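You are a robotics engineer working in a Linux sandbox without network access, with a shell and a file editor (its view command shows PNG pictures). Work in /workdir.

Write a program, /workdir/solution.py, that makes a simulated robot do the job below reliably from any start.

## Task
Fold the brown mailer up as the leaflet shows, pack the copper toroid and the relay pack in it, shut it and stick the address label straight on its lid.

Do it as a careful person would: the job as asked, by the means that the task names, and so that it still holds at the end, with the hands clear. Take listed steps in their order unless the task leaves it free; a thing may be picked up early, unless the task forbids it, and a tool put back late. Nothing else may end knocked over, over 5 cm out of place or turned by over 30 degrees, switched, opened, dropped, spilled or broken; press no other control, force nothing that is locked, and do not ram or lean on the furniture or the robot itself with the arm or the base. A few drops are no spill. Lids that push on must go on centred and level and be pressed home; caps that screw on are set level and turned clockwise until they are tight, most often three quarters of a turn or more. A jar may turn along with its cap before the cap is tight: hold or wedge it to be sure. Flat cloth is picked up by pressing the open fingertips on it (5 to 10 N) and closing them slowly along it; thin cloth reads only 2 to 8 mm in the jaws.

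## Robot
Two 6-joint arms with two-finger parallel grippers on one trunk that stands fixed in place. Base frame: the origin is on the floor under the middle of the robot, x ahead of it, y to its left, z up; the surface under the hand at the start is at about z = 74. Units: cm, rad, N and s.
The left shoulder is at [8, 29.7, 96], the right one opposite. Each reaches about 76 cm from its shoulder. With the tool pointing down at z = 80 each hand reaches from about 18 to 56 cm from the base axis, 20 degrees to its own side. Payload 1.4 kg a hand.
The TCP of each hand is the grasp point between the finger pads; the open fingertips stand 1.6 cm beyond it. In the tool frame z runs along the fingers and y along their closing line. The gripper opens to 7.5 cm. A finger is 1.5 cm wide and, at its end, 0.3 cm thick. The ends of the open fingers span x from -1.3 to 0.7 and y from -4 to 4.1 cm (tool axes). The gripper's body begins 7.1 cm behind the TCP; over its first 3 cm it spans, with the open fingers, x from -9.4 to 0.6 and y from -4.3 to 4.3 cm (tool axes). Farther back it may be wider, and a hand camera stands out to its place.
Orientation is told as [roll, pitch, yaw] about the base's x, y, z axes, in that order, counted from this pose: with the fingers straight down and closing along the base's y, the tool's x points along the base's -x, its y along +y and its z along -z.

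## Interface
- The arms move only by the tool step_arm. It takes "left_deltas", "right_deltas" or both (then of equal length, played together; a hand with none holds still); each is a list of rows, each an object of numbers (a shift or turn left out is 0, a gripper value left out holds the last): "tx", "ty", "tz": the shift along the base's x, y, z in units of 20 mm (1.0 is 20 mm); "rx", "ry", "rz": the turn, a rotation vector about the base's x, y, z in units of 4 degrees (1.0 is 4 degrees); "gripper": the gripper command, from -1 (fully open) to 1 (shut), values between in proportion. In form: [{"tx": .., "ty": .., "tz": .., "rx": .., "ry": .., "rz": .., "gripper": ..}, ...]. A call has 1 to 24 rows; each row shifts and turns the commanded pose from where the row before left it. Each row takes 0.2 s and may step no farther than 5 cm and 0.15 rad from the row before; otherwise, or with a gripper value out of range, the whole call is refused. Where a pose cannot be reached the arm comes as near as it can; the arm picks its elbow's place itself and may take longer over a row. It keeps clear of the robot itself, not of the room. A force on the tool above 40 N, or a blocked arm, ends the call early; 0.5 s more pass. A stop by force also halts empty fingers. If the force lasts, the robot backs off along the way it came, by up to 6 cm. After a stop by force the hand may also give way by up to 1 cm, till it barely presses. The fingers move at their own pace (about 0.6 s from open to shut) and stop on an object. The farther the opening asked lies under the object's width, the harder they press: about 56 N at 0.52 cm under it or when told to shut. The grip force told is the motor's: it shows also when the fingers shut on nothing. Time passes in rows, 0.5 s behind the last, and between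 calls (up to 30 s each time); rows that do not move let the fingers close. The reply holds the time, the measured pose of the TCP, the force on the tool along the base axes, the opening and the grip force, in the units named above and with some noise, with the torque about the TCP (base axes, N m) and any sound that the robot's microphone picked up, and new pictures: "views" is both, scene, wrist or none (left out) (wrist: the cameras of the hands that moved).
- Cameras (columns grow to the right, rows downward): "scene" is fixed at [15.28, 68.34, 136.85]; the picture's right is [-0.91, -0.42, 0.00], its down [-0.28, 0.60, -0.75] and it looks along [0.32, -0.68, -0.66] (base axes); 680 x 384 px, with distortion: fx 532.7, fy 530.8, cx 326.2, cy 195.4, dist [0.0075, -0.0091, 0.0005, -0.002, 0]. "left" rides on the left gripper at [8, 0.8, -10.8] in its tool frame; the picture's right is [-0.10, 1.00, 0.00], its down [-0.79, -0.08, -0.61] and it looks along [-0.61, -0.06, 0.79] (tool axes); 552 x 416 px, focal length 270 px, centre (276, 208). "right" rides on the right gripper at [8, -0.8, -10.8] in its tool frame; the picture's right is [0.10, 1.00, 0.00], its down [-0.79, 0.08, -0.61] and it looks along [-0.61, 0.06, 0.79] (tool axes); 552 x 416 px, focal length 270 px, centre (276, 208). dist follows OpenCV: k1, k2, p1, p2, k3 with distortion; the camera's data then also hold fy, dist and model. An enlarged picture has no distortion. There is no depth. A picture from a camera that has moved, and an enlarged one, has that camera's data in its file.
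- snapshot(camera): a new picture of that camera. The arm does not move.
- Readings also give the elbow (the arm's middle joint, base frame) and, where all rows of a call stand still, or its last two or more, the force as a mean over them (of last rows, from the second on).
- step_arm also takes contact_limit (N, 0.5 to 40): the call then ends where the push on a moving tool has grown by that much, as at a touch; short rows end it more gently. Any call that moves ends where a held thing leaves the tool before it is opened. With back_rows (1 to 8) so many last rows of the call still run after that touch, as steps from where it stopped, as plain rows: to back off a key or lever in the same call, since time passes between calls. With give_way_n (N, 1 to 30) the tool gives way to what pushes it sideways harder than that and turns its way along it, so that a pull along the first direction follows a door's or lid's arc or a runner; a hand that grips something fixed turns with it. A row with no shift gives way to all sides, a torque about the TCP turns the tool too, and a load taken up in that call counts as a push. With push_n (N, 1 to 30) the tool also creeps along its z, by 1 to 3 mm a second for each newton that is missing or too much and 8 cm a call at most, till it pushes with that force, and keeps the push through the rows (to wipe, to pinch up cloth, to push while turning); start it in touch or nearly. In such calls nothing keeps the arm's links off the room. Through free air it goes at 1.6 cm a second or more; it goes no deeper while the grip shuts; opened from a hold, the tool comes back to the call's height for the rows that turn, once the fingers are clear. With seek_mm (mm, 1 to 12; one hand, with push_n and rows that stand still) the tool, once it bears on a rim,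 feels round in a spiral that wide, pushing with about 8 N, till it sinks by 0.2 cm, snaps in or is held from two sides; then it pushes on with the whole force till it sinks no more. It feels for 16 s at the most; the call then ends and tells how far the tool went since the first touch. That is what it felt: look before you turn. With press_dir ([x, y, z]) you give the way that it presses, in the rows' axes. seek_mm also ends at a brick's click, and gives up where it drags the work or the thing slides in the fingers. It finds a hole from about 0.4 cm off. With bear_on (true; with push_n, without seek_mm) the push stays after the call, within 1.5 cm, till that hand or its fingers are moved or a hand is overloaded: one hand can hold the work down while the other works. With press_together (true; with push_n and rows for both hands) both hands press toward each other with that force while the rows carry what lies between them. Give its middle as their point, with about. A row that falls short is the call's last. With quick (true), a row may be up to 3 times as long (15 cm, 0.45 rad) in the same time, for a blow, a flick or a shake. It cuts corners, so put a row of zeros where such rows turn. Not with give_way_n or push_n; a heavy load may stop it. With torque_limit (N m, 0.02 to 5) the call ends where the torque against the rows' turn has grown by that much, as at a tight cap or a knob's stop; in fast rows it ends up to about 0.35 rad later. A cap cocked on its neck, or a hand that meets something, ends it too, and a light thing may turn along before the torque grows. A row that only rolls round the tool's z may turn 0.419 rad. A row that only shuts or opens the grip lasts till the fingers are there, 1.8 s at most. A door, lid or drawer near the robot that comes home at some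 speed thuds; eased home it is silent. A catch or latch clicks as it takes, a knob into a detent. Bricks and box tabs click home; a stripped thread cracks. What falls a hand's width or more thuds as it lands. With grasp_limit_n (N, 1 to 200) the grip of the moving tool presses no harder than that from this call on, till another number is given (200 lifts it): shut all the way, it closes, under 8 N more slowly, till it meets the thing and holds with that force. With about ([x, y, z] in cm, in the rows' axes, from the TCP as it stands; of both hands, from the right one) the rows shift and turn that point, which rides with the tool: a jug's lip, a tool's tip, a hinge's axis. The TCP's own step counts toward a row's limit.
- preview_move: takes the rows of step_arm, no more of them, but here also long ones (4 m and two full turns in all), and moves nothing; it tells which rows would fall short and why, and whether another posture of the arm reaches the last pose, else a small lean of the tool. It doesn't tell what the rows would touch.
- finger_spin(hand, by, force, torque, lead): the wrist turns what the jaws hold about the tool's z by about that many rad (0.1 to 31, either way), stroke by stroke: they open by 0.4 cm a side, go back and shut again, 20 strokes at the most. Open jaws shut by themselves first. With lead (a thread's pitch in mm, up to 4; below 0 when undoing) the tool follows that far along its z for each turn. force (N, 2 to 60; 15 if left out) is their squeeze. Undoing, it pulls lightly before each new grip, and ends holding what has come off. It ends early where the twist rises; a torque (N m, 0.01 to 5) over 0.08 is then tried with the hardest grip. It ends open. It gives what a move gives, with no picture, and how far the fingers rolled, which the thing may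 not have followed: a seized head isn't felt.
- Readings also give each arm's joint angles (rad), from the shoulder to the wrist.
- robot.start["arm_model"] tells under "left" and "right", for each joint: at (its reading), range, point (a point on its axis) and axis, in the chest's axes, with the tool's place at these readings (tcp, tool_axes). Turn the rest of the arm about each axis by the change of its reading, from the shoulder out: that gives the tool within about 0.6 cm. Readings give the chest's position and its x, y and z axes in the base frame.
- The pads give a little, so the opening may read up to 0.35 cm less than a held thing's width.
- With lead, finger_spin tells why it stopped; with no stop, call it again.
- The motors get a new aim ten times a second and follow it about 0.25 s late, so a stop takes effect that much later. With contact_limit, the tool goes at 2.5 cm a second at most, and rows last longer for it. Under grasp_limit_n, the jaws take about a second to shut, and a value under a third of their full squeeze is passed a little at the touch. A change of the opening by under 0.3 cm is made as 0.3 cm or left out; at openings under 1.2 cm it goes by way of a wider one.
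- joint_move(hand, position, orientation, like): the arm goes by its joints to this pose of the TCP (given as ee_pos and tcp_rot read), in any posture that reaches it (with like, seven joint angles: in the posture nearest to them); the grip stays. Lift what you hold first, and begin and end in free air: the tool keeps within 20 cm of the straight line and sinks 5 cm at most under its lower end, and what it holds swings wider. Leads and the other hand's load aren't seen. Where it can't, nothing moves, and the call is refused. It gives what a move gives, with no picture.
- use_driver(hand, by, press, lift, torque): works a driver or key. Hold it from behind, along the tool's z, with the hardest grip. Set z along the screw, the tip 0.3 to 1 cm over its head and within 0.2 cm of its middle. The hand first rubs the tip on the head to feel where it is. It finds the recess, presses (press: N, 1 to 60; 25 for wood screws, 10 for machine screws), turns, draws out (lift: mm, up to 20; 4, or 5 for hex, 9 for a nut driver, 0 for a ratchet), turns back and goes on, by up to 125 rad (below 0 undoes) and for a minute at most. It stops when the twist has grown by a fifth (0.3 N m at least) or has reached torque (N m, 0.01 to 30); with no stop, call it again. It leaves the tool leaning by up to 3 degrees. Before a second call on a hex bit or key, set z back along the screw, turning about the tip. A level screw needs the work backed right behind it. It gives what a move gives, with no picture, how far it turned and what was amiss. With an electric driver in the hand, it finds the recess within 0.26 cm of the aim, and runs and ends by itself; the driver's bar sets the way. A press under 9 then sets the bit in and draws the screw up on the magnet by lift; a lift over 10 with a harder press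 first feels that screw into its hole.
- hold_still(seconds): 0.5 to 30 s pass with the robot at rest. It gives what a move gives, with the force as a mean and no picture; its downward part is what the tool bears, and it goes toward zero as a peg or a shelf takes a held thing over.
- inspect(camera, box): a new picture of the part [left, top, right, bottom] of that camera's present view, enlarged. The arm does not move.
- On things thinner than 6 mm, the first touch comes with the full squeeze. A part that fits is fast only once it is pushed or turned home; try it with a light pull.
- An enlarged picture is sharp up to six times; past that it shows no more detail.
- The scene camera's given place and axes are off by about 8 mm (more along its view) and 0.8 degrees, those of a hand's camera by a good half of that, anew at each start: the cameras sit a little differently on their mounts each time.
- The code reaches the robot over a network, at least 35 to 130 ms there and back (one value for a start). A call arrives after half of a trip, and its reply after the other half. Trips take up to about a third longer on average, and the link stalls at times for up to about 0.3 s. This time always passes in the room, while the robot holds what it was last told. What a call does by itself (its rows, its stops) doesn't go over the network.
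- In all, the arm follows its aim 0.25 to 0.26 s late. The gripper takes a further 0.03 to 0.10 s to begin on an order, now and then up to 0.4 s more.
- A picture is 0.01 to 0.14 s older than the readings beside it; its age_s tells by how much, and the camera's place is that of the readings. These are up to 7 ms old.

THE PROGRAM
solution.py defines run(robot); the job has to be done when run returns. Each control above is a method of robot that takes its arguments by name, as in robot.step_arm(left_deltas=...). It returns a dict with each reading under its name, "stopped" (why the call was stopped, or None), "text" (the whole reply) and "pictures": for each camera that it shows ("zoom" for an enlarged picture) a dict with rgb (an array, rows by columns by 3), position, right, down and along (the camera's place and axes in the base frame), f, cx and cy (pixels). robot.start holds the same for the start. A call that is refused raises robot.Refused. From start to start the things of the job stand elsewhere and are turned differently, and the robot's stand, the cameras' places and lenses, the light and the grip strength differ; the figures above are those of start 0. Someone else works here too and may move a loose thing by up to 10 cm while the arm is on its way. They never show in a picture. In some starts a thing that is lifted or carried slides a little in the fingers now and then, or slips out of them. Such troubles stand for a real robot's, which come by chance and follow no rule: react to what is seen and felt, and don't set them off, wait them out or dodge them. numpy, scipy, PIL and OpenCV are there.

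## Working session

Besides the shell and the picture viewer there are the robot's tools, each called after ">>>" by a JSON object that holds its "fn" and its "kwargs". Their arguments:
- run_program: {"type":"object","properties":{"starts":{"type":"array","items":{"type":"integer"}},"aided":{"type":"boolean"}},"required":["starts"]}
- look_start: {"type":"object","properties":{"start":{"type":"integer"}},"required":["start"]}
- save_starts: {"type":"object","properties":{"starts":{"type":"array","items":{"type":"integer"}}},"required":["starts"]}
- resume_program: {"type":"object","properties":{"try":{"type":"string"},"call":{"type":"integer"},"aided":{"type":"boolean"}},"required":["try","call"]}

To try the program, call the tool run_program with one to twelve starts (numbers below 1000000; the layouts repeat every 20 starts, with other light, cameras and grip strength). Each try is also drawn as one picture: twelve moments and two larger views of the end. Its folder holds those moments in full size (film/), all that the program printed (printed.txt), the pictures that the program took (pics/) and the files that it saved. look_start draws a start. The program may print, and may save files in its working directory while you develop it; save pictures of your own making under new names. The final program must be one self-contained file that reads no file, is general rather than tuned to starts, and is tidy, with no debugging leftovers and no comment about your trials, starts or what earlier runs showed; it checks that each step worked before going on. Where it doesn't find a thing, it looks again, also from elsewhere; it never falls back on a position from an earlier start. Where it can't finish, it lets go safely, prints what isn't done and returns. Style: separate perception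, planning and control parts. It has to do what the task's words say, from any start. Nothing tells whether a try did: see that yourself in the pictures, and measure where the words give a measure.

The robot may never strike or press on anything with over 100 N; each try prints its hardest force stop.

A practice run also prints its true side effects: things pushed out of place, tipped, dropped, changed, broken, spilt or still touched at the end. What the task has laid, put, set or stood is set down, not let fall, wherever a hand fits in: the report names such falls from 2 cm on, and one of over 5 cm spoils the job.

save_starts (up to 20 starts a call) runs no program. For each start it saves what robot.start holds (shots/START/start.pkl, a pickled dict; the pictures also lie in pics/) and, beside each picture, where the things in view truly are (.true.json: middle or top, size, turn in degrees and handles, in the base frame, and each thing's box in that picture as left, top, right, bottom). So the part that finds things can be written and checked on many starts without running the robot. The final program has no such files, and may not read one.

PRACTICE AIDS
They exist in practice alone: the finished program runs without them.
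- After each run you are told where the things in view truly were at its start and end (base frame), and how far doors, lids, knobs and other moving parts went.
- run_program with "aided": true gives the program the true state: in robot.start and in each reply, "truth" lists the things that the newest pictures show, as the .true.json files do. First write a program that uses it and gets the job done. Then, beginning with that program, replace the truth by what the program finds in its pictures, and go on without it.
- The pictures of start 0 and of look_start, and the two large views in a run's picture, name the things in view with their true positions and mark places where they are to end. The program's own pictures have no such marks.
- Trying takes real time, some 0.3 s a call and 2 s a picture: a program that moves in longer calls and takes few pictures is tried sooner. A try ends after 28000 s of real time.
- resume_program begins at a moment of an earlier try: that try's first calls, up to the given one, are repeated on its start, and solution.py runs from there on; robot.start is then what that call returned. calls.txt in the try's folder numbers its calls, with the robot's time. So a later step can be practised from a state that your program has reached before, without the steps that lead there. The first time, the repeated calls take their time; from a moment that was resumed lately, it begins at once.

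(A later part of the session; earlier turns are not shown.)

```bash
cd /workdir; wc -l src/*.py exp/dev.py exp/skills.py
```

```text
  165 src/00_head.py
   86 src/10_mailer.py
  272 src/20_belief.py
  136 src/30_reach.py
   79 src/32_routes.py
  250 src/35_strokes.py
  237 src/36_pushes.py
  201 src/40_control.py
  302 src/50_folding.py
   75 exp/dev.py
   36 exp/skills.py
 1839 total
```

```bash
cd /workdir; cat src/00_head.py src/10_mailer.py
```

```text
"""Folds a roll-end mailer, packs it, shuts it and labels it. Units: cm, rad, N, s."""
import math
import re

import cv2
import numpy as np
from scipy.optimize import least_squares
from scipy.spatial import cKDTree
from scipy.spatial.transform import Rotation

# ---------------------------------------------------------------- geometry

X, Y, Z = np.eye(3)
TOOL_DOWN = np.diag([-1.0, 1.0, -1.0])
TABLE_Z = 74.0
TIP = 1.6  # the fingertips stand this far beyond the TCP
HANDS = ("left", "right")
OTHER = {"left": "right", "right": "left"}
rad, deg = np.radians, np.degrees


class Trouble(Exception):
    """A step did not work out."""


def vec(*values):
    return np.array(values, float)


def unit(v):
    v = np.asarray(v, float)
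    return v / np.linalg.norm(v)


def rot(rotvec):
    """Rotation matrix of a rotation vector."""
    return cv2.Rodrigues(np.asarray(rotvec, float))[0]


def rotvec(matrix):
    return Rotation.from_matrix(matrix).as_rotvec()


def pose(position=(0, 0, 0), rotation=np.eye(3)):
    """Homogeneous transform."""
    t = np.eye(4)
    t[:3, :3] = rotation
    t[:3, 3] = position
    return t


def inv(t):
    return pose(-t[:3, :3].T @ t[:3, 3], t[:3, :3].T)


def apply(t, points):
    return np.asarray(points, float) @ t[:3, :3].T + t[:3, 3]


def turn_about(point, turn):
    """Transform that turns by a rotation vector about a point."""
    r = rot(turn)
    return pose(point - r @ point, r)


def blend(a, b, share):
    """The pose that lies a share of the way from a to b."""
    turn = rotvec(b[:3, :3] @ a[:3, :3].T)
    return pose(a[:3, 3] + share * (b[:3, 3] - a[:3, 3]), rot(share * turn) @ a[:3, :3])


def gap(a, b):
    """Distance and angle between two poses."""
    return np.linalg.norm(a[:3, 3] - b[:3, 3]), np.linalg.norm(rotvec(a[:3, :3] @ b[:3, :3].T))


def wrap(angle):
    return (angle + math.pi) % (2 * math.pi) - math.pi


def inside_polygon(polygon, points):
    a, b = polygon[:, :2], np.roll(polygon[:, :2], -1, 0)
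    x, y = points[:, :1], points[:, 1:2]
    crossing = (b[:, 0] - a[:, 0]) * (y - a[:, 1]) / (b[:, 1] - a[:, 1] + 1e-12) + a[:, 0]
    return np.sum(((a[:, 1] > y) != (b[:, 1] > y)) & (x < crossing), 1) % 2 == 1


def aimed(up, camera):
    """Tool axes with the wrist toward `up` from the fingertips and the camera's side toward `camera`."""
    along = -unit(up)
    side = unit(camera - along * (camera @ along))
    return np.c_[side, np.cross(along, side), along]


def placed(axes, point, own):
    """The tool pose with these axes that puts a point of the tool frame on a given point."""
    return pose(point - axes @ np.asarray(own, float), axes)


def heading(angle):
    return vec(math.cos(angle), math.sin(angle), 0)


def read_pose(reply, hand):
    angles = Rotation.from_euler("xyz", reply[hand + "_tcp_rot"])
    return pose(reply[hand + "_ee_pos"], angles.as_matrix() @ TOOL_DOWN)


class Kinematics:
    """Forward and inverse kinematics of one arm, in the base frame."""

    JOINTS = [0, 1, 3, 4, 5, 6]
    STIFFNESS = vec(80, 80, 80, 10, 10, 10) * 100  # N cm / rad
    FLEX = 0.14  # share of a joint's give that its reading does not show
    LONGEST_LEAD = 9.5  # with its command farther off, an arm counts as blocked

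    def __init__(self, start, hand):
        model = start["arm_model"][hand]
        chest = pose(start["chest position"], np.array(start["chest axes"]).T)
        pick = lambda key: np.array(model[key], float)[self.JOINTS]
        self.hand = hand
        self.rest = pick("at")
        self.limits = pick("range")
        self.points = apply(chest, pick("point"))
        self.axes = np.array([unit(chest[:3, :3] @ a) for a in pick("axis")])
        tool = Rotation.from_matrix(np.array(model["tool_axes"]).T).as_matrix()
        self.tool = chest @ pose(model["tcp"], tool)

    def angles(self, reply):
        return np.array(reply[self.hand + "_joint angles"])[self.JOINTS]

    def chain(self, q):
        """Tool pose, and a point and the axis of each joint."""
        t, points, axes = np.eye(4), [], []
        for point, axis, turn in zip(self.points, self.axes, q - self.rest):
            points.append(apply(t, point))
            axes.append(t[:3, :3] @ axis)
            t = t @ turn_about(point, axis * turn)
        return t @ self.tool, np.array(points), np.array(axes)

    def jacobian(self, q):
        tool, points, axes = self.chain(q)
        return tool, np.vstack([np.cross(axes, tool[:3, 3] - points).T, axes.T])

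    def solve(self, target, seed, steps=30):
        """Joint angles nearest to the target within the limits, and the miss in cm."""
        q = np.array(seed, float)
        weight = vec(1, 1, 1, 15, 15, 15)
        for _ in range(steps):
            tool, jac = self.jacobian(q)
            miss = weight * np.r_[target[:3, 3] - tool[:3, 3], rotvec(target[:3, :3] @ tool[:3, :3].T)]
            if np.linalg.norm(miss) < 0.01:
                break
            jac = jac * weight[:, None]
            step = np.linalg.solve(jac.T @ jac + 0.5 * np.eye(6), jac.T @ miss)
            step *= min(1.0, 0.5 / np.abs(step).max())
            q = np.clip(q + step, *self.limits.T)
        return q, np.linalg.norm(miss)

    def lead(self, q, force, at=(0, 0, TIP)):
        """How far the soft joints' commands must lie beyond q for the fingertips to push with a force."""
        tool, points, axes = self.chain(q)
        levers = np.cross(axes, apply(tool, at) - points)
        lead = levers @ force / self.STIFFNESS * (1 + self.FLEX)
        return lead * min(1.0, self.LONGEST_LEAD / (np.linalg.norm(lead @ levers) + 1e-9))
# ---------------------------------------------------------------- the mailer's shape
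# Its frame: origin under the middle of the base, x to the right, y to the back, z up.

CARD = 0.15
HALF_LENGTH, HALF_WIDTH, HEIGHT = 8.83, 4.55, 5.62
SIDES = {"left": -1, "right": 1}


def _mirrored(half):
    return half + [(-u, v) for u, v in reversed(half)]


def _panels():
    """name: (parent, point on the hinge, hinge axis, outline when flat)."""
    notch = [(1.1 * math.cos(a), -10.2 + 1.1 * math.sin(a)) for a in rad([0, 25, 50, 77])]
    tuck = [(5.07 + 2.2 * math.cos(a), 21.82 + 2.2 * math.sin(a)) for a in rad([0, 22.5, 45, 67.5, 90])]
    panels = {
        "base": (None, (0, 0), X, _mirrored([(8.83, -4.55), (8.83, 4.55)])),
        "front": ("base", (0, -4.55), -X, _mirrored(notch[::-1] + [(8.6, -10.2), (8.6, -4.55)])),
        "back": ("base", (0, 4.55), X, _mirrored([(8.6, 4.55), (8.6, 10.17)])),
        "lid": ("back", (0, 10.17), X, _mirrored([(7.8, 10.17), (7.8, 18.98)])),
        "tuck": ("lid", (0, 18.88), X, _mirrored([(7.27, 18.88)] + tuck)),
    }
    ear = [(8.5, 4.9), (12.25, 4.9), (12.66, 5.3), (12.66, 8.39), (10.2, 9.85), (8.5, 9.97)]
    wing = [(7.7, 10.45), (8.6, 10.6), (9.6, 11.08), (10.64, 11.92), (11.6, 13.0), (12.44, 14.2), (12.44, 16.62),
            (7.7, 18.42)]
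    for side, s in SIDES.items():
        def add(name, parent, outline, hinge):
            points = [(s * u, v) for u, v in outline]
            panels[side + " " + name] = (parent, (s * hinge, 0), -s * Y, points[::s])
        add("outer", "base", [(8.83, -4.72), (14.52, -4.72), (14.52, 4.72), (8.83, 4.72)], 8.83)
        add("top", side + " outer", [(14.44, -4.3), (15.11, -4.3), (15.11, 4.3), (14.44, 4.3)], 14.44)
        add("inner", side + " top", [(15.11, -4.28), (20.58, -4.02), (20.58, 4.02), (15.11, 4.28)], 15.11)
        add("back ear", "back", ear, 8.5)
        add("front ear", "front", [(u, -v) for u, v in reversed(ear)], 8.5)
        add("wing", "lid", wing, 7.7)
    return {name: (parent, vec(*hinge, CARD / 2), axis, np.array([(u, v, CARD / 2) for u, v in outline]))
            for name, (parent, hinge, axis, outline) in panels.items()}


PANELS = _panels()
PANEL_NAMES = list(PANELS)
HINGES = PANEL_NAMES[1:]


def panel_poses(angles):
    """For each panel, the transform from the flat blank to its place at these hinge angles."""
    poses = {"base": np.eye(4)}
    for name in HINGES:
        parent, point, axis, _ = PANELS[name]
        angle = angles.get(name, 0.0)
        poses[name] = poses[parent] @ turn_about(point, axis * angle) if angle else poses[parent]
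    return poses


def family(name):
    """A panel and all that hang on it."""
    return [name] + [member for child in HINGES if PANELS[child][0] == name for member in family(child)]


def _scatter(outline, spacing=0.8):
    edge = [a + (b - a) * share for a, b in zip(outline, np.roll(outline, -1, 0))
            for share in np.arange(0, 1, spacing / np.linalg.norm(b - a))]
    low, high = outline.min(0), outline.max(0)
    grid = np.array([(u, v, low[2]) for u in np.arange(low[0], high[0], spacing) for v in np.arange(low[1], high[1], spacing)])
    return np.vstack([edge, grid[inside_polygon(outline, grid)]])


PANEL_POINTS = {name: _scatter(panel[3]) for name, panel in PANELS.items()}


def mailer_points(angles, names=PANEL_NAMES):
    """Points all over the named panels at these hinge angles."""
    poses = panel_poses(angles)
    return np.vstack([apply(poses[name], PANEL_POINTS[name]) for name in names])


def lies_flat(spot, angles):
    """Whether this spot of the blank still lies on the table."""
    poses, point = panel_poses(angles), vec(*spot, CARD / 2)[None]
    return any(inside_polygon(PANELS[name][3], point)[0] and apply(poses[name], point)[0, 2] < 0.6 for name in PANELS)


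def slope(angles, name):
    """How far a panel has turned from the table."""
    return 0.0 if name == "base" else angles[name] + slope(angles, PANELS[name][0])
```

```bash
cd /workdir; cat src/20_belief.py src/30_reach.py
```

```text
# ---------------------------------------------------------------- perception: cameras and estimation


class Picture:
    """An undistorted picture with its pinhole model and the pose that the robot reads for it."""

    def __init__(self, data, source):
        self.source = source
        self.f, self.centre = data["f"], vec(data["cx"] - 0.5, data["cy"] - 0.5)
        self.rgb = np.ascontiguousarray(data["rgb"])
        if np.any(data.get("dist", 0)):
            matrix = lambda fy: np.array([[self.f, 0, self.centre[0]], [0, fy, self.centre[1]], [0, 0, 1]])
            self.rgb = cv2.undistort(self.rgb, matrix(data["fy"]), np.array(data["dist"]), None, matrix(self.f))
        axes = np.array([data["right"], data["down"], data["along"]]).T
        self.read = pose(data["position"], Rotation.from_matrix(axes).as_matrix())
        self.pose = self.read
        self.size = vec(*self.rgb.shape[1::-1])
        self.smooth = cv2.GaussianBlur(self.rgb.astype(np.float32), (0, 0), 0.7) + 4
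        self.warmth = 1 - self.smooth[..., 2] / self.smooth[..., 0]

    def project(self, points):
        local = apply(inv(self.pose), points)
        return local[..., :2] / np.maximum(local[..., 2:], 1e-3) * self.f + self.centre

    def rays(self, pixels):
        flat = (np.asarray(pixels, float) - self.centre) / self.f
        return np.concatenate([flat, np.ones_like(flat[..., :1])], -1) @ self.pose[:3, :3].T

    def on_level(self, pixels, height):
        """Where the rays of these pixels meet a level plane."""
        rays = self.rays(pixels)
        return self.pose[:3, 3] + rays * (height - self.pose[2, 3]) / rays[..., 2:]

    def gradients(self, points, normals):
        """How the pixel of each point moves along its normal as the point moves in the room."""
        local = apply(inv(self.pose), points)
        along = -np.sum(normals * local[:, :2], 1) / local[:, 2]
        return (np.c_[normals, along] * self.f / local[:, 2:]) @ self.pose[:3, :3].T


def sample(image, pixels, border=0.0):
    pixels = pixels.astype(np.float32)
    return cv2.remap(image, pixels[..., 0], pixels[..., 1], cv2.INTER_LINEAR, borderValue=[border] * 3)


def twisted(t, twist):
    """A pose shifted, and turned about its own origin, along the base's axes."""
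    return pose(t[:3, 3] + twist[:3], rot(twist[3:]) @ t[:3, :3])


def gravity_torques(tool, points, axes):
    """Rough torque (N m) that the links' weight puts on each joint."""
    centres = [points[0], (points[1] + points[2]) / 2, (points[2] + points[3]) / 2, points[4], points[5],
               apply(tool, [-4.4, 0, -10])]
    weights = vec(0, 1.4, 1.0, 0.45, 0.4, 0.7) * 0.0981
    return vec(*[np.cross(weights[j:] @ (np.array(centres[j:]) - points[j]), -Z) @ axes[j] for j in range(6)])


def error_basis(kinematics, q, drive):
    """Twists of the true tool against the read one, a column for each unknown of unit variance:
    joint offsets, the tool's seat, sag, play (drive: each joint's last direction) and the arm's footing."""
    tool, points, axes = kinematics.chain(q)
    joints = np.vstack([np.cross(axes, tool[:3, 3] - points).T, axes.T]) * rad(1)
    seat = np.kron(np.diag([0.4, rad(1.5)]), tool[:3, :3])
    sag = joints * gravity_torques(tool, points, axes) * vec(0, 0.1, 0.1, 1, 1, 0)
    shift = np.eye(6, 3) * 0.3
    lean = np.vstack([np.cross(np.eye(3), tool[:3, 3] - points[0]).T, np.eye(3)]) * rad(0.6)
    return np.hstack([joints * 1.5, seat, sag[:, 1:5], joints * drive * 0.15, shift, lean])


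class Belief:
    """Gaussian estimate of both arms' errors, the scene camera's error and the mailer's state."""

    SIZES = {"left": 28, "right": 28, "left jitter": 6, "right jitter": 6, "scene": 6, "box": 6,
             "hinges": len(HINGES)}
    JITTER = np.r_[[0.06] * 3, [rad(0.17)] * 3]

    def __init__(self):
        ends = np.cumsum(list(self.SIZES.values()))
        self.part = {name: np.arange(end - size, end) for (name, size), end in zip(self.SIZES.items(), ends)}
        self.mean = np.zeros(ends[-1])
        self.cov = np.eye(ends[-1])
        self.reset("scene", 0, np.r_[[0.9] * 3, [rad(0.8)] * 3])
        for hand in HANDS:
            self.hand_moved(hand)

    def reset(self, part, mean, sigma):
        index = self.part[part] if isinstance(part, str) else np.atleast_1d(part)
        self.mean[index] = mean
        self.cov[index, :] = self.cov[:, index] = 0
        self.cov[index, index] = np.square(sigma)

    def loosen(self, part, sigma):
        index = self.part[part] if isinstance(part, str) else np.atleast_1d(part)
        self.cov[index, index] += np.square(sigma)

    def hand_moved(self, hand):
        self.reset(hand + " jitter", 0, self.JITTER)

    def hinge(self, name):
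        return self.part["hinges"][HINGES.index(name)]

    def set_flat(self, position, yaw, sigma):
        self.reset("box", np.r_[position[:2], TABLE_Z, 0, 0, yaw], [sigma, sigma, 0.02, 1e-3, 1e-3, sigma / 15])
        self.reset("hinges", 0, 2e-3)

    def expect(self, name, angle, sigma):
        self.reset(self.hinge(name), rad(angle), rad(sigma))

    @property
    def box(self):
        state = self.mean[self.part["box"]]
        return pose(state[:3], rot(np.r_[state[3:5], 0]) @ rot(Z * state[5]))

    @property
    def angles(self):
        return dict(zip(HINGES, self.mean[self.part["hinges"]]))

    def arm_error(self, hand, basis):
        return basis @ self.mean[self.part[hand]] + self.mean[self.part[hand + " jitter"]]

    def place_camera(self, picture):
        """Sets the picture's true pose; returns its twist's Jacobian and the point that it turns about."""
        jacobian = np.zeros((6, len(self.mean)))
        if picture.source == "scene":
            picture.pose = twisted(picture.read, self.mean[self.part["scene"]])
            jacobian[:, self.part["scene"]] = np.eye(6)
            return jacobian, picture.pose[:3, 3]
        tool = twisted(picture.tool, self.arm_error(picture.source, picture.basis))
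        picture.pose = tool @ picture.mount
        jacobian[:, self.part[picture.source]] = picture.basis
        jacobian[:, self.part[picture.source + " jitter"]] = np.eye(6)
        return jacobian, tool[:3, 3]

    def copy(self):
        other = Belief()
        other.mean, other.cov = self.mean.copy(), self.cov.copy()
        return other


class Outline:
    """Points along the edges of the mailer's panels."""

    def __init__(self, spacing=0.4):
        points, outward, panel = [], [], []
        for index, (_, _, _, corners) in enumerate(PANELS.values()):
            for a, b in zip(corners, np.roll(corners, -1, 0)):
                count = max(1, int(np.linalg.norm(b - a) / spacing))
                points += [a + (b - a) * (i + 0.5) / count for i in range(count)]
                outward += [np.cross(unit(b - a), Z)] * count
                panel += [index] * count
        self.points, self.outward, self.panel = np.array(points), np.array(outward), np.array(panel)
        self.carries = np.zeros((len(PANELS), len(HINGES)))
        for index, name in enumerate(PANEL_NAMES):
            while name != "base":
                self.carries[index, HINGES.index(name)] = 1
                name = PANELS[name][0]

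    @staticmethod
    def first_hit(poses, eye, targets):
        """Share of the way from the eye to each target at which a panel is met first (inf for none)."""
        nearest = np.full(len(targets), np.inf)
        for t, (_, _, _, corners) in zip(poses, PANELS.values()):
            back = inv(t)
            start, way = apply(back, eye), (targets - eye) @ back[:3, :3].T
            share = (CARD / 2 - start[2]) / np.where(np.abs(way[:, 2]) < 1e-9, 1e-9, way[:, 2])
            hit = (share > 0) & inside_polygon(corners, start + share[:, None] * way)
            nearest = np.where(hit, np.minimum(nearest, share), nearest)
        return nearest

    def placed(self, belief):
        box = belief.box
        local = panel_poses(belief.angles)
        poses = np.array([box @ local[name] for name in PANEL_NAMES])
        own = poses[self.panel]
        points = np.einsum("nij,nj->ni", own[:, :3, :3], self.points) + own[:, :3, 3]
        return poses, points, np.einsum("nij,nj->ni", own[:, :3, :3], self.outward), own[:, :3, 2]

    def jacobian(self, belief, poses, chosen, points, gradients):
        """Rows for residuals with these gradients, over the mailer's part of the state."""
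        rows = np.zeros((len(points), len(belief.mean)))
        rows[:, belief.part["box"]] = np.c_[gradients, np.cross(points - poses[0, :3, 3], gradients)]
        for j, name in enumerate(HINGES):
            _, pivot, axis, _ = PANELS[name]
            t = poses[j + 1]
            lever = np.cross(points - apply(t, pivot), gradients) @ (t[:3, :3] @ axis)
            rows[:, belief.hinge(name)] = lever * self.carries[self.panel[chosen], j]
        return rows


OUTLINE = Outline()


def silhouette_matches(picture, poses, points, outward, faces, reach):
    """Pairs the mailer's silhouette with steps from card to a paler ground in the picture."""
    eye = picture.pose[:3, 3]
    pixels = picture.project(points)
    tangents = picture.project(points + 0.05 * np.cross(faces, outward)) - pixels
    normals = tangents[:, ::-1] * [1, -1] / (np.linalg.norm(tangents, axis=1, keepdims=True) + 1e-9)
    normals *= np.sign(np.sum(normals * (picture.project(points + 0.05 * outward) - pixels), 1))[:, None]
    chosen = np.flatnonzero(np.all((pixels > 3) & (pixels < picture.size - 4), 1))
    scale = picture.f / np.linalg.norm(points - eye, axis=1)
    for beyond in (0.1, 0.5):
        probes = eye + picture.rays(pixels[chosen] + normals[chosen] * beyond * scale[chosen, None])
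        chosen = chosen[np.isinf(Outline.first_hit(poses, eye, probes))]
    if len(chosen) < 3:
        return chosen[:0], np.zeros((0, 2)), np.zeros((0, 2))
    pixels, normals = pixels[chosen], normals[chosen]
    steps = np.arange(-reach - 2, reach + 2.1, 0.5)
    lines = pixels[:, None] + normals[:, None] * steps[None, :, None]
    warmth = sample(picture.warmth, lines, np.nan)
    dark = sample(cv2.dilate((picture.smooth.max(2) < 75).astype(np.float32), np.ones((5, 5))), lines, 1.0) > 0
    drop = np.nan_to_num(warmth[:, :-4] - warmth[:, 4:]) * ~(dark[:, :-4] | dark[:, 4:]) * (warmth[:, 4:] < 0.3)
    steps, rows = steps[2:-2], np.arange(len(chosen))
    best = np.clip(np.argmax(drop * np.exp(-0.5 * (steps / reach) ** 2), 1), 2, len(steps) - 3)
    near = np.maximum(np.stack([drop[rows, best + k] for k in range(-2, 3)], 1), 0)
    offsets = steps[best] + 0.5 * (near @ np.arange(-2, 3)) / (near.sum(1) + 1e-9)
    good = (drop[rows, best] > 0.07) & ~dark[:, dark.shape[1] // 2]
    return chosen[good], normals[good], (pixels + normals * offsets[:, None])[good]


def fit_mailer(belief, pictures, reaches=(30, 20, 12, 8, 5, 3, 3)):
    """Updates the belief from these pictures; returns the number of edge points that agree."""
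    prior, precision = belief.mean.copy(), np.linalg.inv(belief.cov)
    for reach in reaches:
        poses, points, outward, faces = OUTLINE.placed(belief)
        rows, misses = [], []
        for picture in pictures:
            camera, pivot = belief.place_camera(picture)
            chosen, normals, targets = silhouette_matches(picture, poses, points, outward, faces, reach)
            gradients = picture.gradients(points[chosen], normals)
            rows.append(OUTLINE.jacobian(belief, poses, chosen, points[chosen], gradients)
                        - np.c_[gradients, np.cross(points[chosen] - pivot, gradients)] @ camera)
            misses.append(np.sum((targets - picture.project(points[chosen])) * normals, 1))
        rows, misses = np.vstack(rows), np.concatenate(misses)
        step, sigma = np.zeros_like(prior), max(reach / 4, 0.8)
        for width in (reach / 2, reach / 4, reach / 5, reach / 5):
            weights = 1 / (1 + ((misses - rows @ step) / width) ** 2) / sigma ** 2
            information = precision + rows.T @ (rows * weights[:, None])
            step = np.linalg.solve(information, rows.T @ (weights * misses) + precision @ (prior - belief.mean))
        belief.mean = belief.mean + step
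    belief.cov = np.linalg.inv(information)
    for picture in pictures:
        belief.place_camera(picture)
    return int(np.sum(np.abs(misses - rows @ step) < 1))


def find_fingertips(picture, mount):
    """The camera's mount, shifted so that the open fingertips lie where the picture shows them."""
    corners = np.array([[0.55, s * 3.87, TIP - 0.02] for s in (-1, 1)])
    picture.pose = mount
    bright = picture.smooth.max(2)
    found = []
    for pixel in picture.project(corners):
        radius = 0.085 * picture.f
        left, top = np.maximum(pixel - radius, 0).astype(int)
        patch = bright[top:int(pixel[1] + radius), left:int(pixel[0] + radius)]
        level = (np.percentile(patch, 3) + np.percentile(patch, 60)) / 2
        _, labels = cv2.connectedComponents((patch < level).astype(np.uint8))
        counts = np.bincount(labels[-1])[1:]
        if not counts.any():
            return None
        rows, columns = np.nonzero(labels == 1 + np.argmax(counts))
        end = rows < rows.min() + 0.005 * picture.f
        found.append(vec(left + columns[end].mean(), top + rows.min() - 0.5))

    def misses(shift):
        picture.pose = pose(shift) @ mount
        return np.r_[(picture.project(corners) - found).ravel(), shift]

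    fit = least_squares(misses, np.zeros(3))
    return pose(fit.x) @ mount if np.linalg.norm(fit.x) < 1.5 and np.abs(fit.fun[:4]).max() < 0.015 * picture.f else None
# ---------------------------------------------------------------- planning: what the arms can reach

WRIST = vec(-4.4, 0, -16.62)  # where the last two joints' axes meet, in the tool frame


def _between(a, b, count):
    return [np.asarray(a) + (np.asarray(b) - np.asarray(a)) * share for share in np.linspace(0, 1, count)]


def finger_section(back):
    """A finger's extent along the tool's x, and its thickness, so far behind its tip."""
    return -0.55 - 0.87 * back, 0.6, np.interp(back, [0, 2.6, 7], [0.28, 0.65, 2.1])


def _finger_balls():
    balls = []
    for back in (0.3, 1.1, 2.1, 3.3, 4.7, 6.2, 7.7):
        low, high, thickness = finger_section(back)
        radius = max(thickness / 2, 0.3)
        balls += [(x, thickness / 2, TIP - back, radius)
                  for x in np.linspace(low + radius, high - radius, 2 + int((high - low) / 2.2))]
    balls.append((-8.6, 1.1, -6.3, 1.15))
    return np.vstack([np.array(balls) * [1, side, 1, 1] for side in (-1, 1)])


# Balls that cover a hand with shut fingers (x, y, z in the tool frame, and radius); the fingers' come first.
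FINGER_BALLS = len(_finger_balls())
HAND_BALLS = np.vstack(
    [_finger_balls()] + [(x, y, -8.2, 1.0) for x in (-8.6, -5.9, -3.2, -0.4) for y in (-3.5, -1.2, 1.2, 3.5)]
    + [(-4.4, 0, -12.5, 3.3), (*WRIST, 4.0)] + _between((1.5, 0, -11.7, 0.9), (8.7, 0, -11.7, 1.7), 4))
JAW_SIDES = np.sign(HAND_BALLS[:, 1]) * (np.arange(len(HAND_BALLS)) < FINGER_BALLS)


class Postures:
    """Closed-form joint angles of one arm for an array of tool poses, and balls that cover the arm."""

    UPPER, FORE, FORE_SKEW, LINK = 26.4, 25.22, rad(13.76), 7.39

    def __init__(self, kinematics, tools, widths=0.0):
        side = -SIDES[kinematics.hand]
        column, shoulder_z = kinematics.points[0], kinematics.points[1, 2]
        axes, origin = tools[..., :3, :3], tools[..., :3, 3]
        wrist = origin + axes @ WRIST
        away = (wrist - column) * [1, 1, 0]
        distance = np.linalg.norm(away, axis=-1)
        out = away / distance[..., None]
        across = np.cross(Z, out)
        dot = lambda a, b: np.sum(a * b, -1)
        in_plane = lambda angle: out * np.sin(angle)[..., None] + Z * np.cos(angle)[..., None]
        along = axes[..., 2]
        dip = (np.arctan2(dot(along, out), along[..., 2]) + rad(80)) % rad(360) - rad(80)
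        link, knuckle = in_plane(dip), in_plane(dip + rad(90))
        r, z = distance - self.LINK * np.sin(dip) - 2.0, wrist[..., 2] - self.LINK * np.cos(dip) - shoulder_z
        bend = np.arccos(np.clip((r ** 2 + z ** 2 - self.UPPER ** 2 - self.FORE ** 2) / (2 * self.UPPER * self.FORE), -1, 1))
        lift = np.arctan2(r, z) - np.arctan2(self.FORE * np.sin(bend), self.UPPER + self.FORE * np.cos(bend))
        elbow = bend + self.FORE_SKEW
        spin = np.arctan2(-side * dot(axes[..., 0], np.cross(along, knuckle)), dot(axes[..., 0], knuckle))
        self.q = np.stack([-side * np.arctan2(out[..., 1], out[..., 0]), lift, elbow, dip - lift - elbow,
                           np.arccos(np.clip(-side * dot(along, across), -1, 1)), spin], -1)
        low, high = kinematics.limits.T
        self.margin = np.minimum(np.minimum(self.q - low, high - self.q).min(-1), bend - rad(33))

        fourth, fore = wrist - self.LINK * link, in_plane(lift + bend)
        arm = (_between(fourth - 24 * fore, fourth - 5 * fore, 6) + [fourth - 1.1 * across, fourth + 1.1 * across]
               + _between(fourth + 2 * link - 5.2 * knuckle, wrist - 6.2 * knuckle, 3))
        own = HAND_BALLS[:, :3] + (np.asarray(widths)[..., None] / 2 * JAW_SIDES)[..., None] * Y
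        hand = origin[..., None, :] + own @ np.swapaxes(axes, -1, -2)
        self.centres = np.concatenate([hand, np.stack(arm, -2)], -2)
        self.radii = np.r_[HAND_BALLS[:, 3], [3.0] * 6, [4.3] * 2, [3.7] * 3]


def clearance(a, b, radii):
    """Least distance between two sets of balls; leading axes broadcast."""
    apart = np.linalg.norm(a[..., :, None, :] - b[..., None, :, :], axis=-1)
    return (apart - radii[:, None] - radii[None, :]).min((-1, -2))


TIP_CORNERS = np.array([(x, y, TIP) for x in (-0.55, 0.6) for y in (-0.28, 0.28)])
ARM_GAP = 1.5


def tip_corner(axes, direction):
    """The corner of the shut fingertips that lies farthest along a direction."""
    return TIP_CORNERS[np.argmax(TIP_CORNERS @ axes.T @ direction)]


class Block:
    """An obstacle: a box with a pose and half sizes."""

    def __init__(self, place, half):
        self.place, self.half = place, np.asarray(half, float)

    def distance(self, points):
        beyond = np.abs(apply(inv(self.place), points)) - self.half
        return np.linalg.norm(np.maximum(beyond, 0), axis=-1) + np.minimum(beyond.max(-1), 0)


class Room:
    """What the arms have to keep clear of."""

    BEAM = Block(pose((0, 0, 81)), (16.6, 43, 5.3))

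    def __init__(self, kinematics, belief):
        self.kinematics, self.belief, self.things = kinematics, belief, {}

    def postures(self, hand, tools, widths=0.0):
        return Postures(self.kinematics[hand], np.asarray(tools), widths)

    def commanded(self, hand, steps):
        """The postures that the motors are sent to for these steps: off by the arm's errors, and farther in a push."""
        arm, tools = self.kinematics[hand], []
        for step, q in zip(steps, self.postures(hand, [step.target for step in steps]).q):
            tool = step.target if step.force is None else arm.chain(q + arm.lead(q, step.force, step.at))[0]
            tools.append(twisted(tool, -self.belief.arm_error(hand, error_basis(arm, q, 0))))
        return self.postures(hand, tools, [step.width or 0 for step in steps])

    def body_leeway(self, hand, postures):
        """For each posture, how far (cm) it stays from the robot's body and from the joints' limits."""
        centres, radii, own = postures.centres, postures.radii, slice(len(HAND_BALLS))
        column = np.linalg.norm((centres[..., own, :] - self.kinematics[hand].points[0])[..., :2], axis=-1)
        return np.minimum.reduce([(self.BEAM.distance(centres) - radii).min(-1), (column - radii[own] - 8).min(-1),
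                                  deg(postures.margin) / 5])

    def leeway(self, hand, postures, card=None):
        """The same, with the table, the things on it and these points of card counted in."""
        centres, radii, body = postures.centres, postures.radii, slice(FINGER_BALLS, None)
        gaps = [self.body_leeway(hand, postures), (centres[..., body, 2] - radii[body] - TABLE_Z).min(-1)]
        gaps += [(block.distance(centres) - radii).min(-1) for block in self.things.values()]
        if card is not None and len(card):
            gaps.append((cKDTree(card).query(centres, distance_upper_bound=9)[0] - radii).min(-1))
        return np.minimum.reduce(gaps)

    def allows(self, hand, stroke, card):
        """Whether a hand can go through these steps."""
        postures = self.postures(hand, [step.target for step in stroke], [step.width or 0 for step in stroke])
        return self.leeway(hand, postures, card).min() > 0.4 and self.body_leeway(hand, self.commanded(hand, stroke)).min() > 0.4
```

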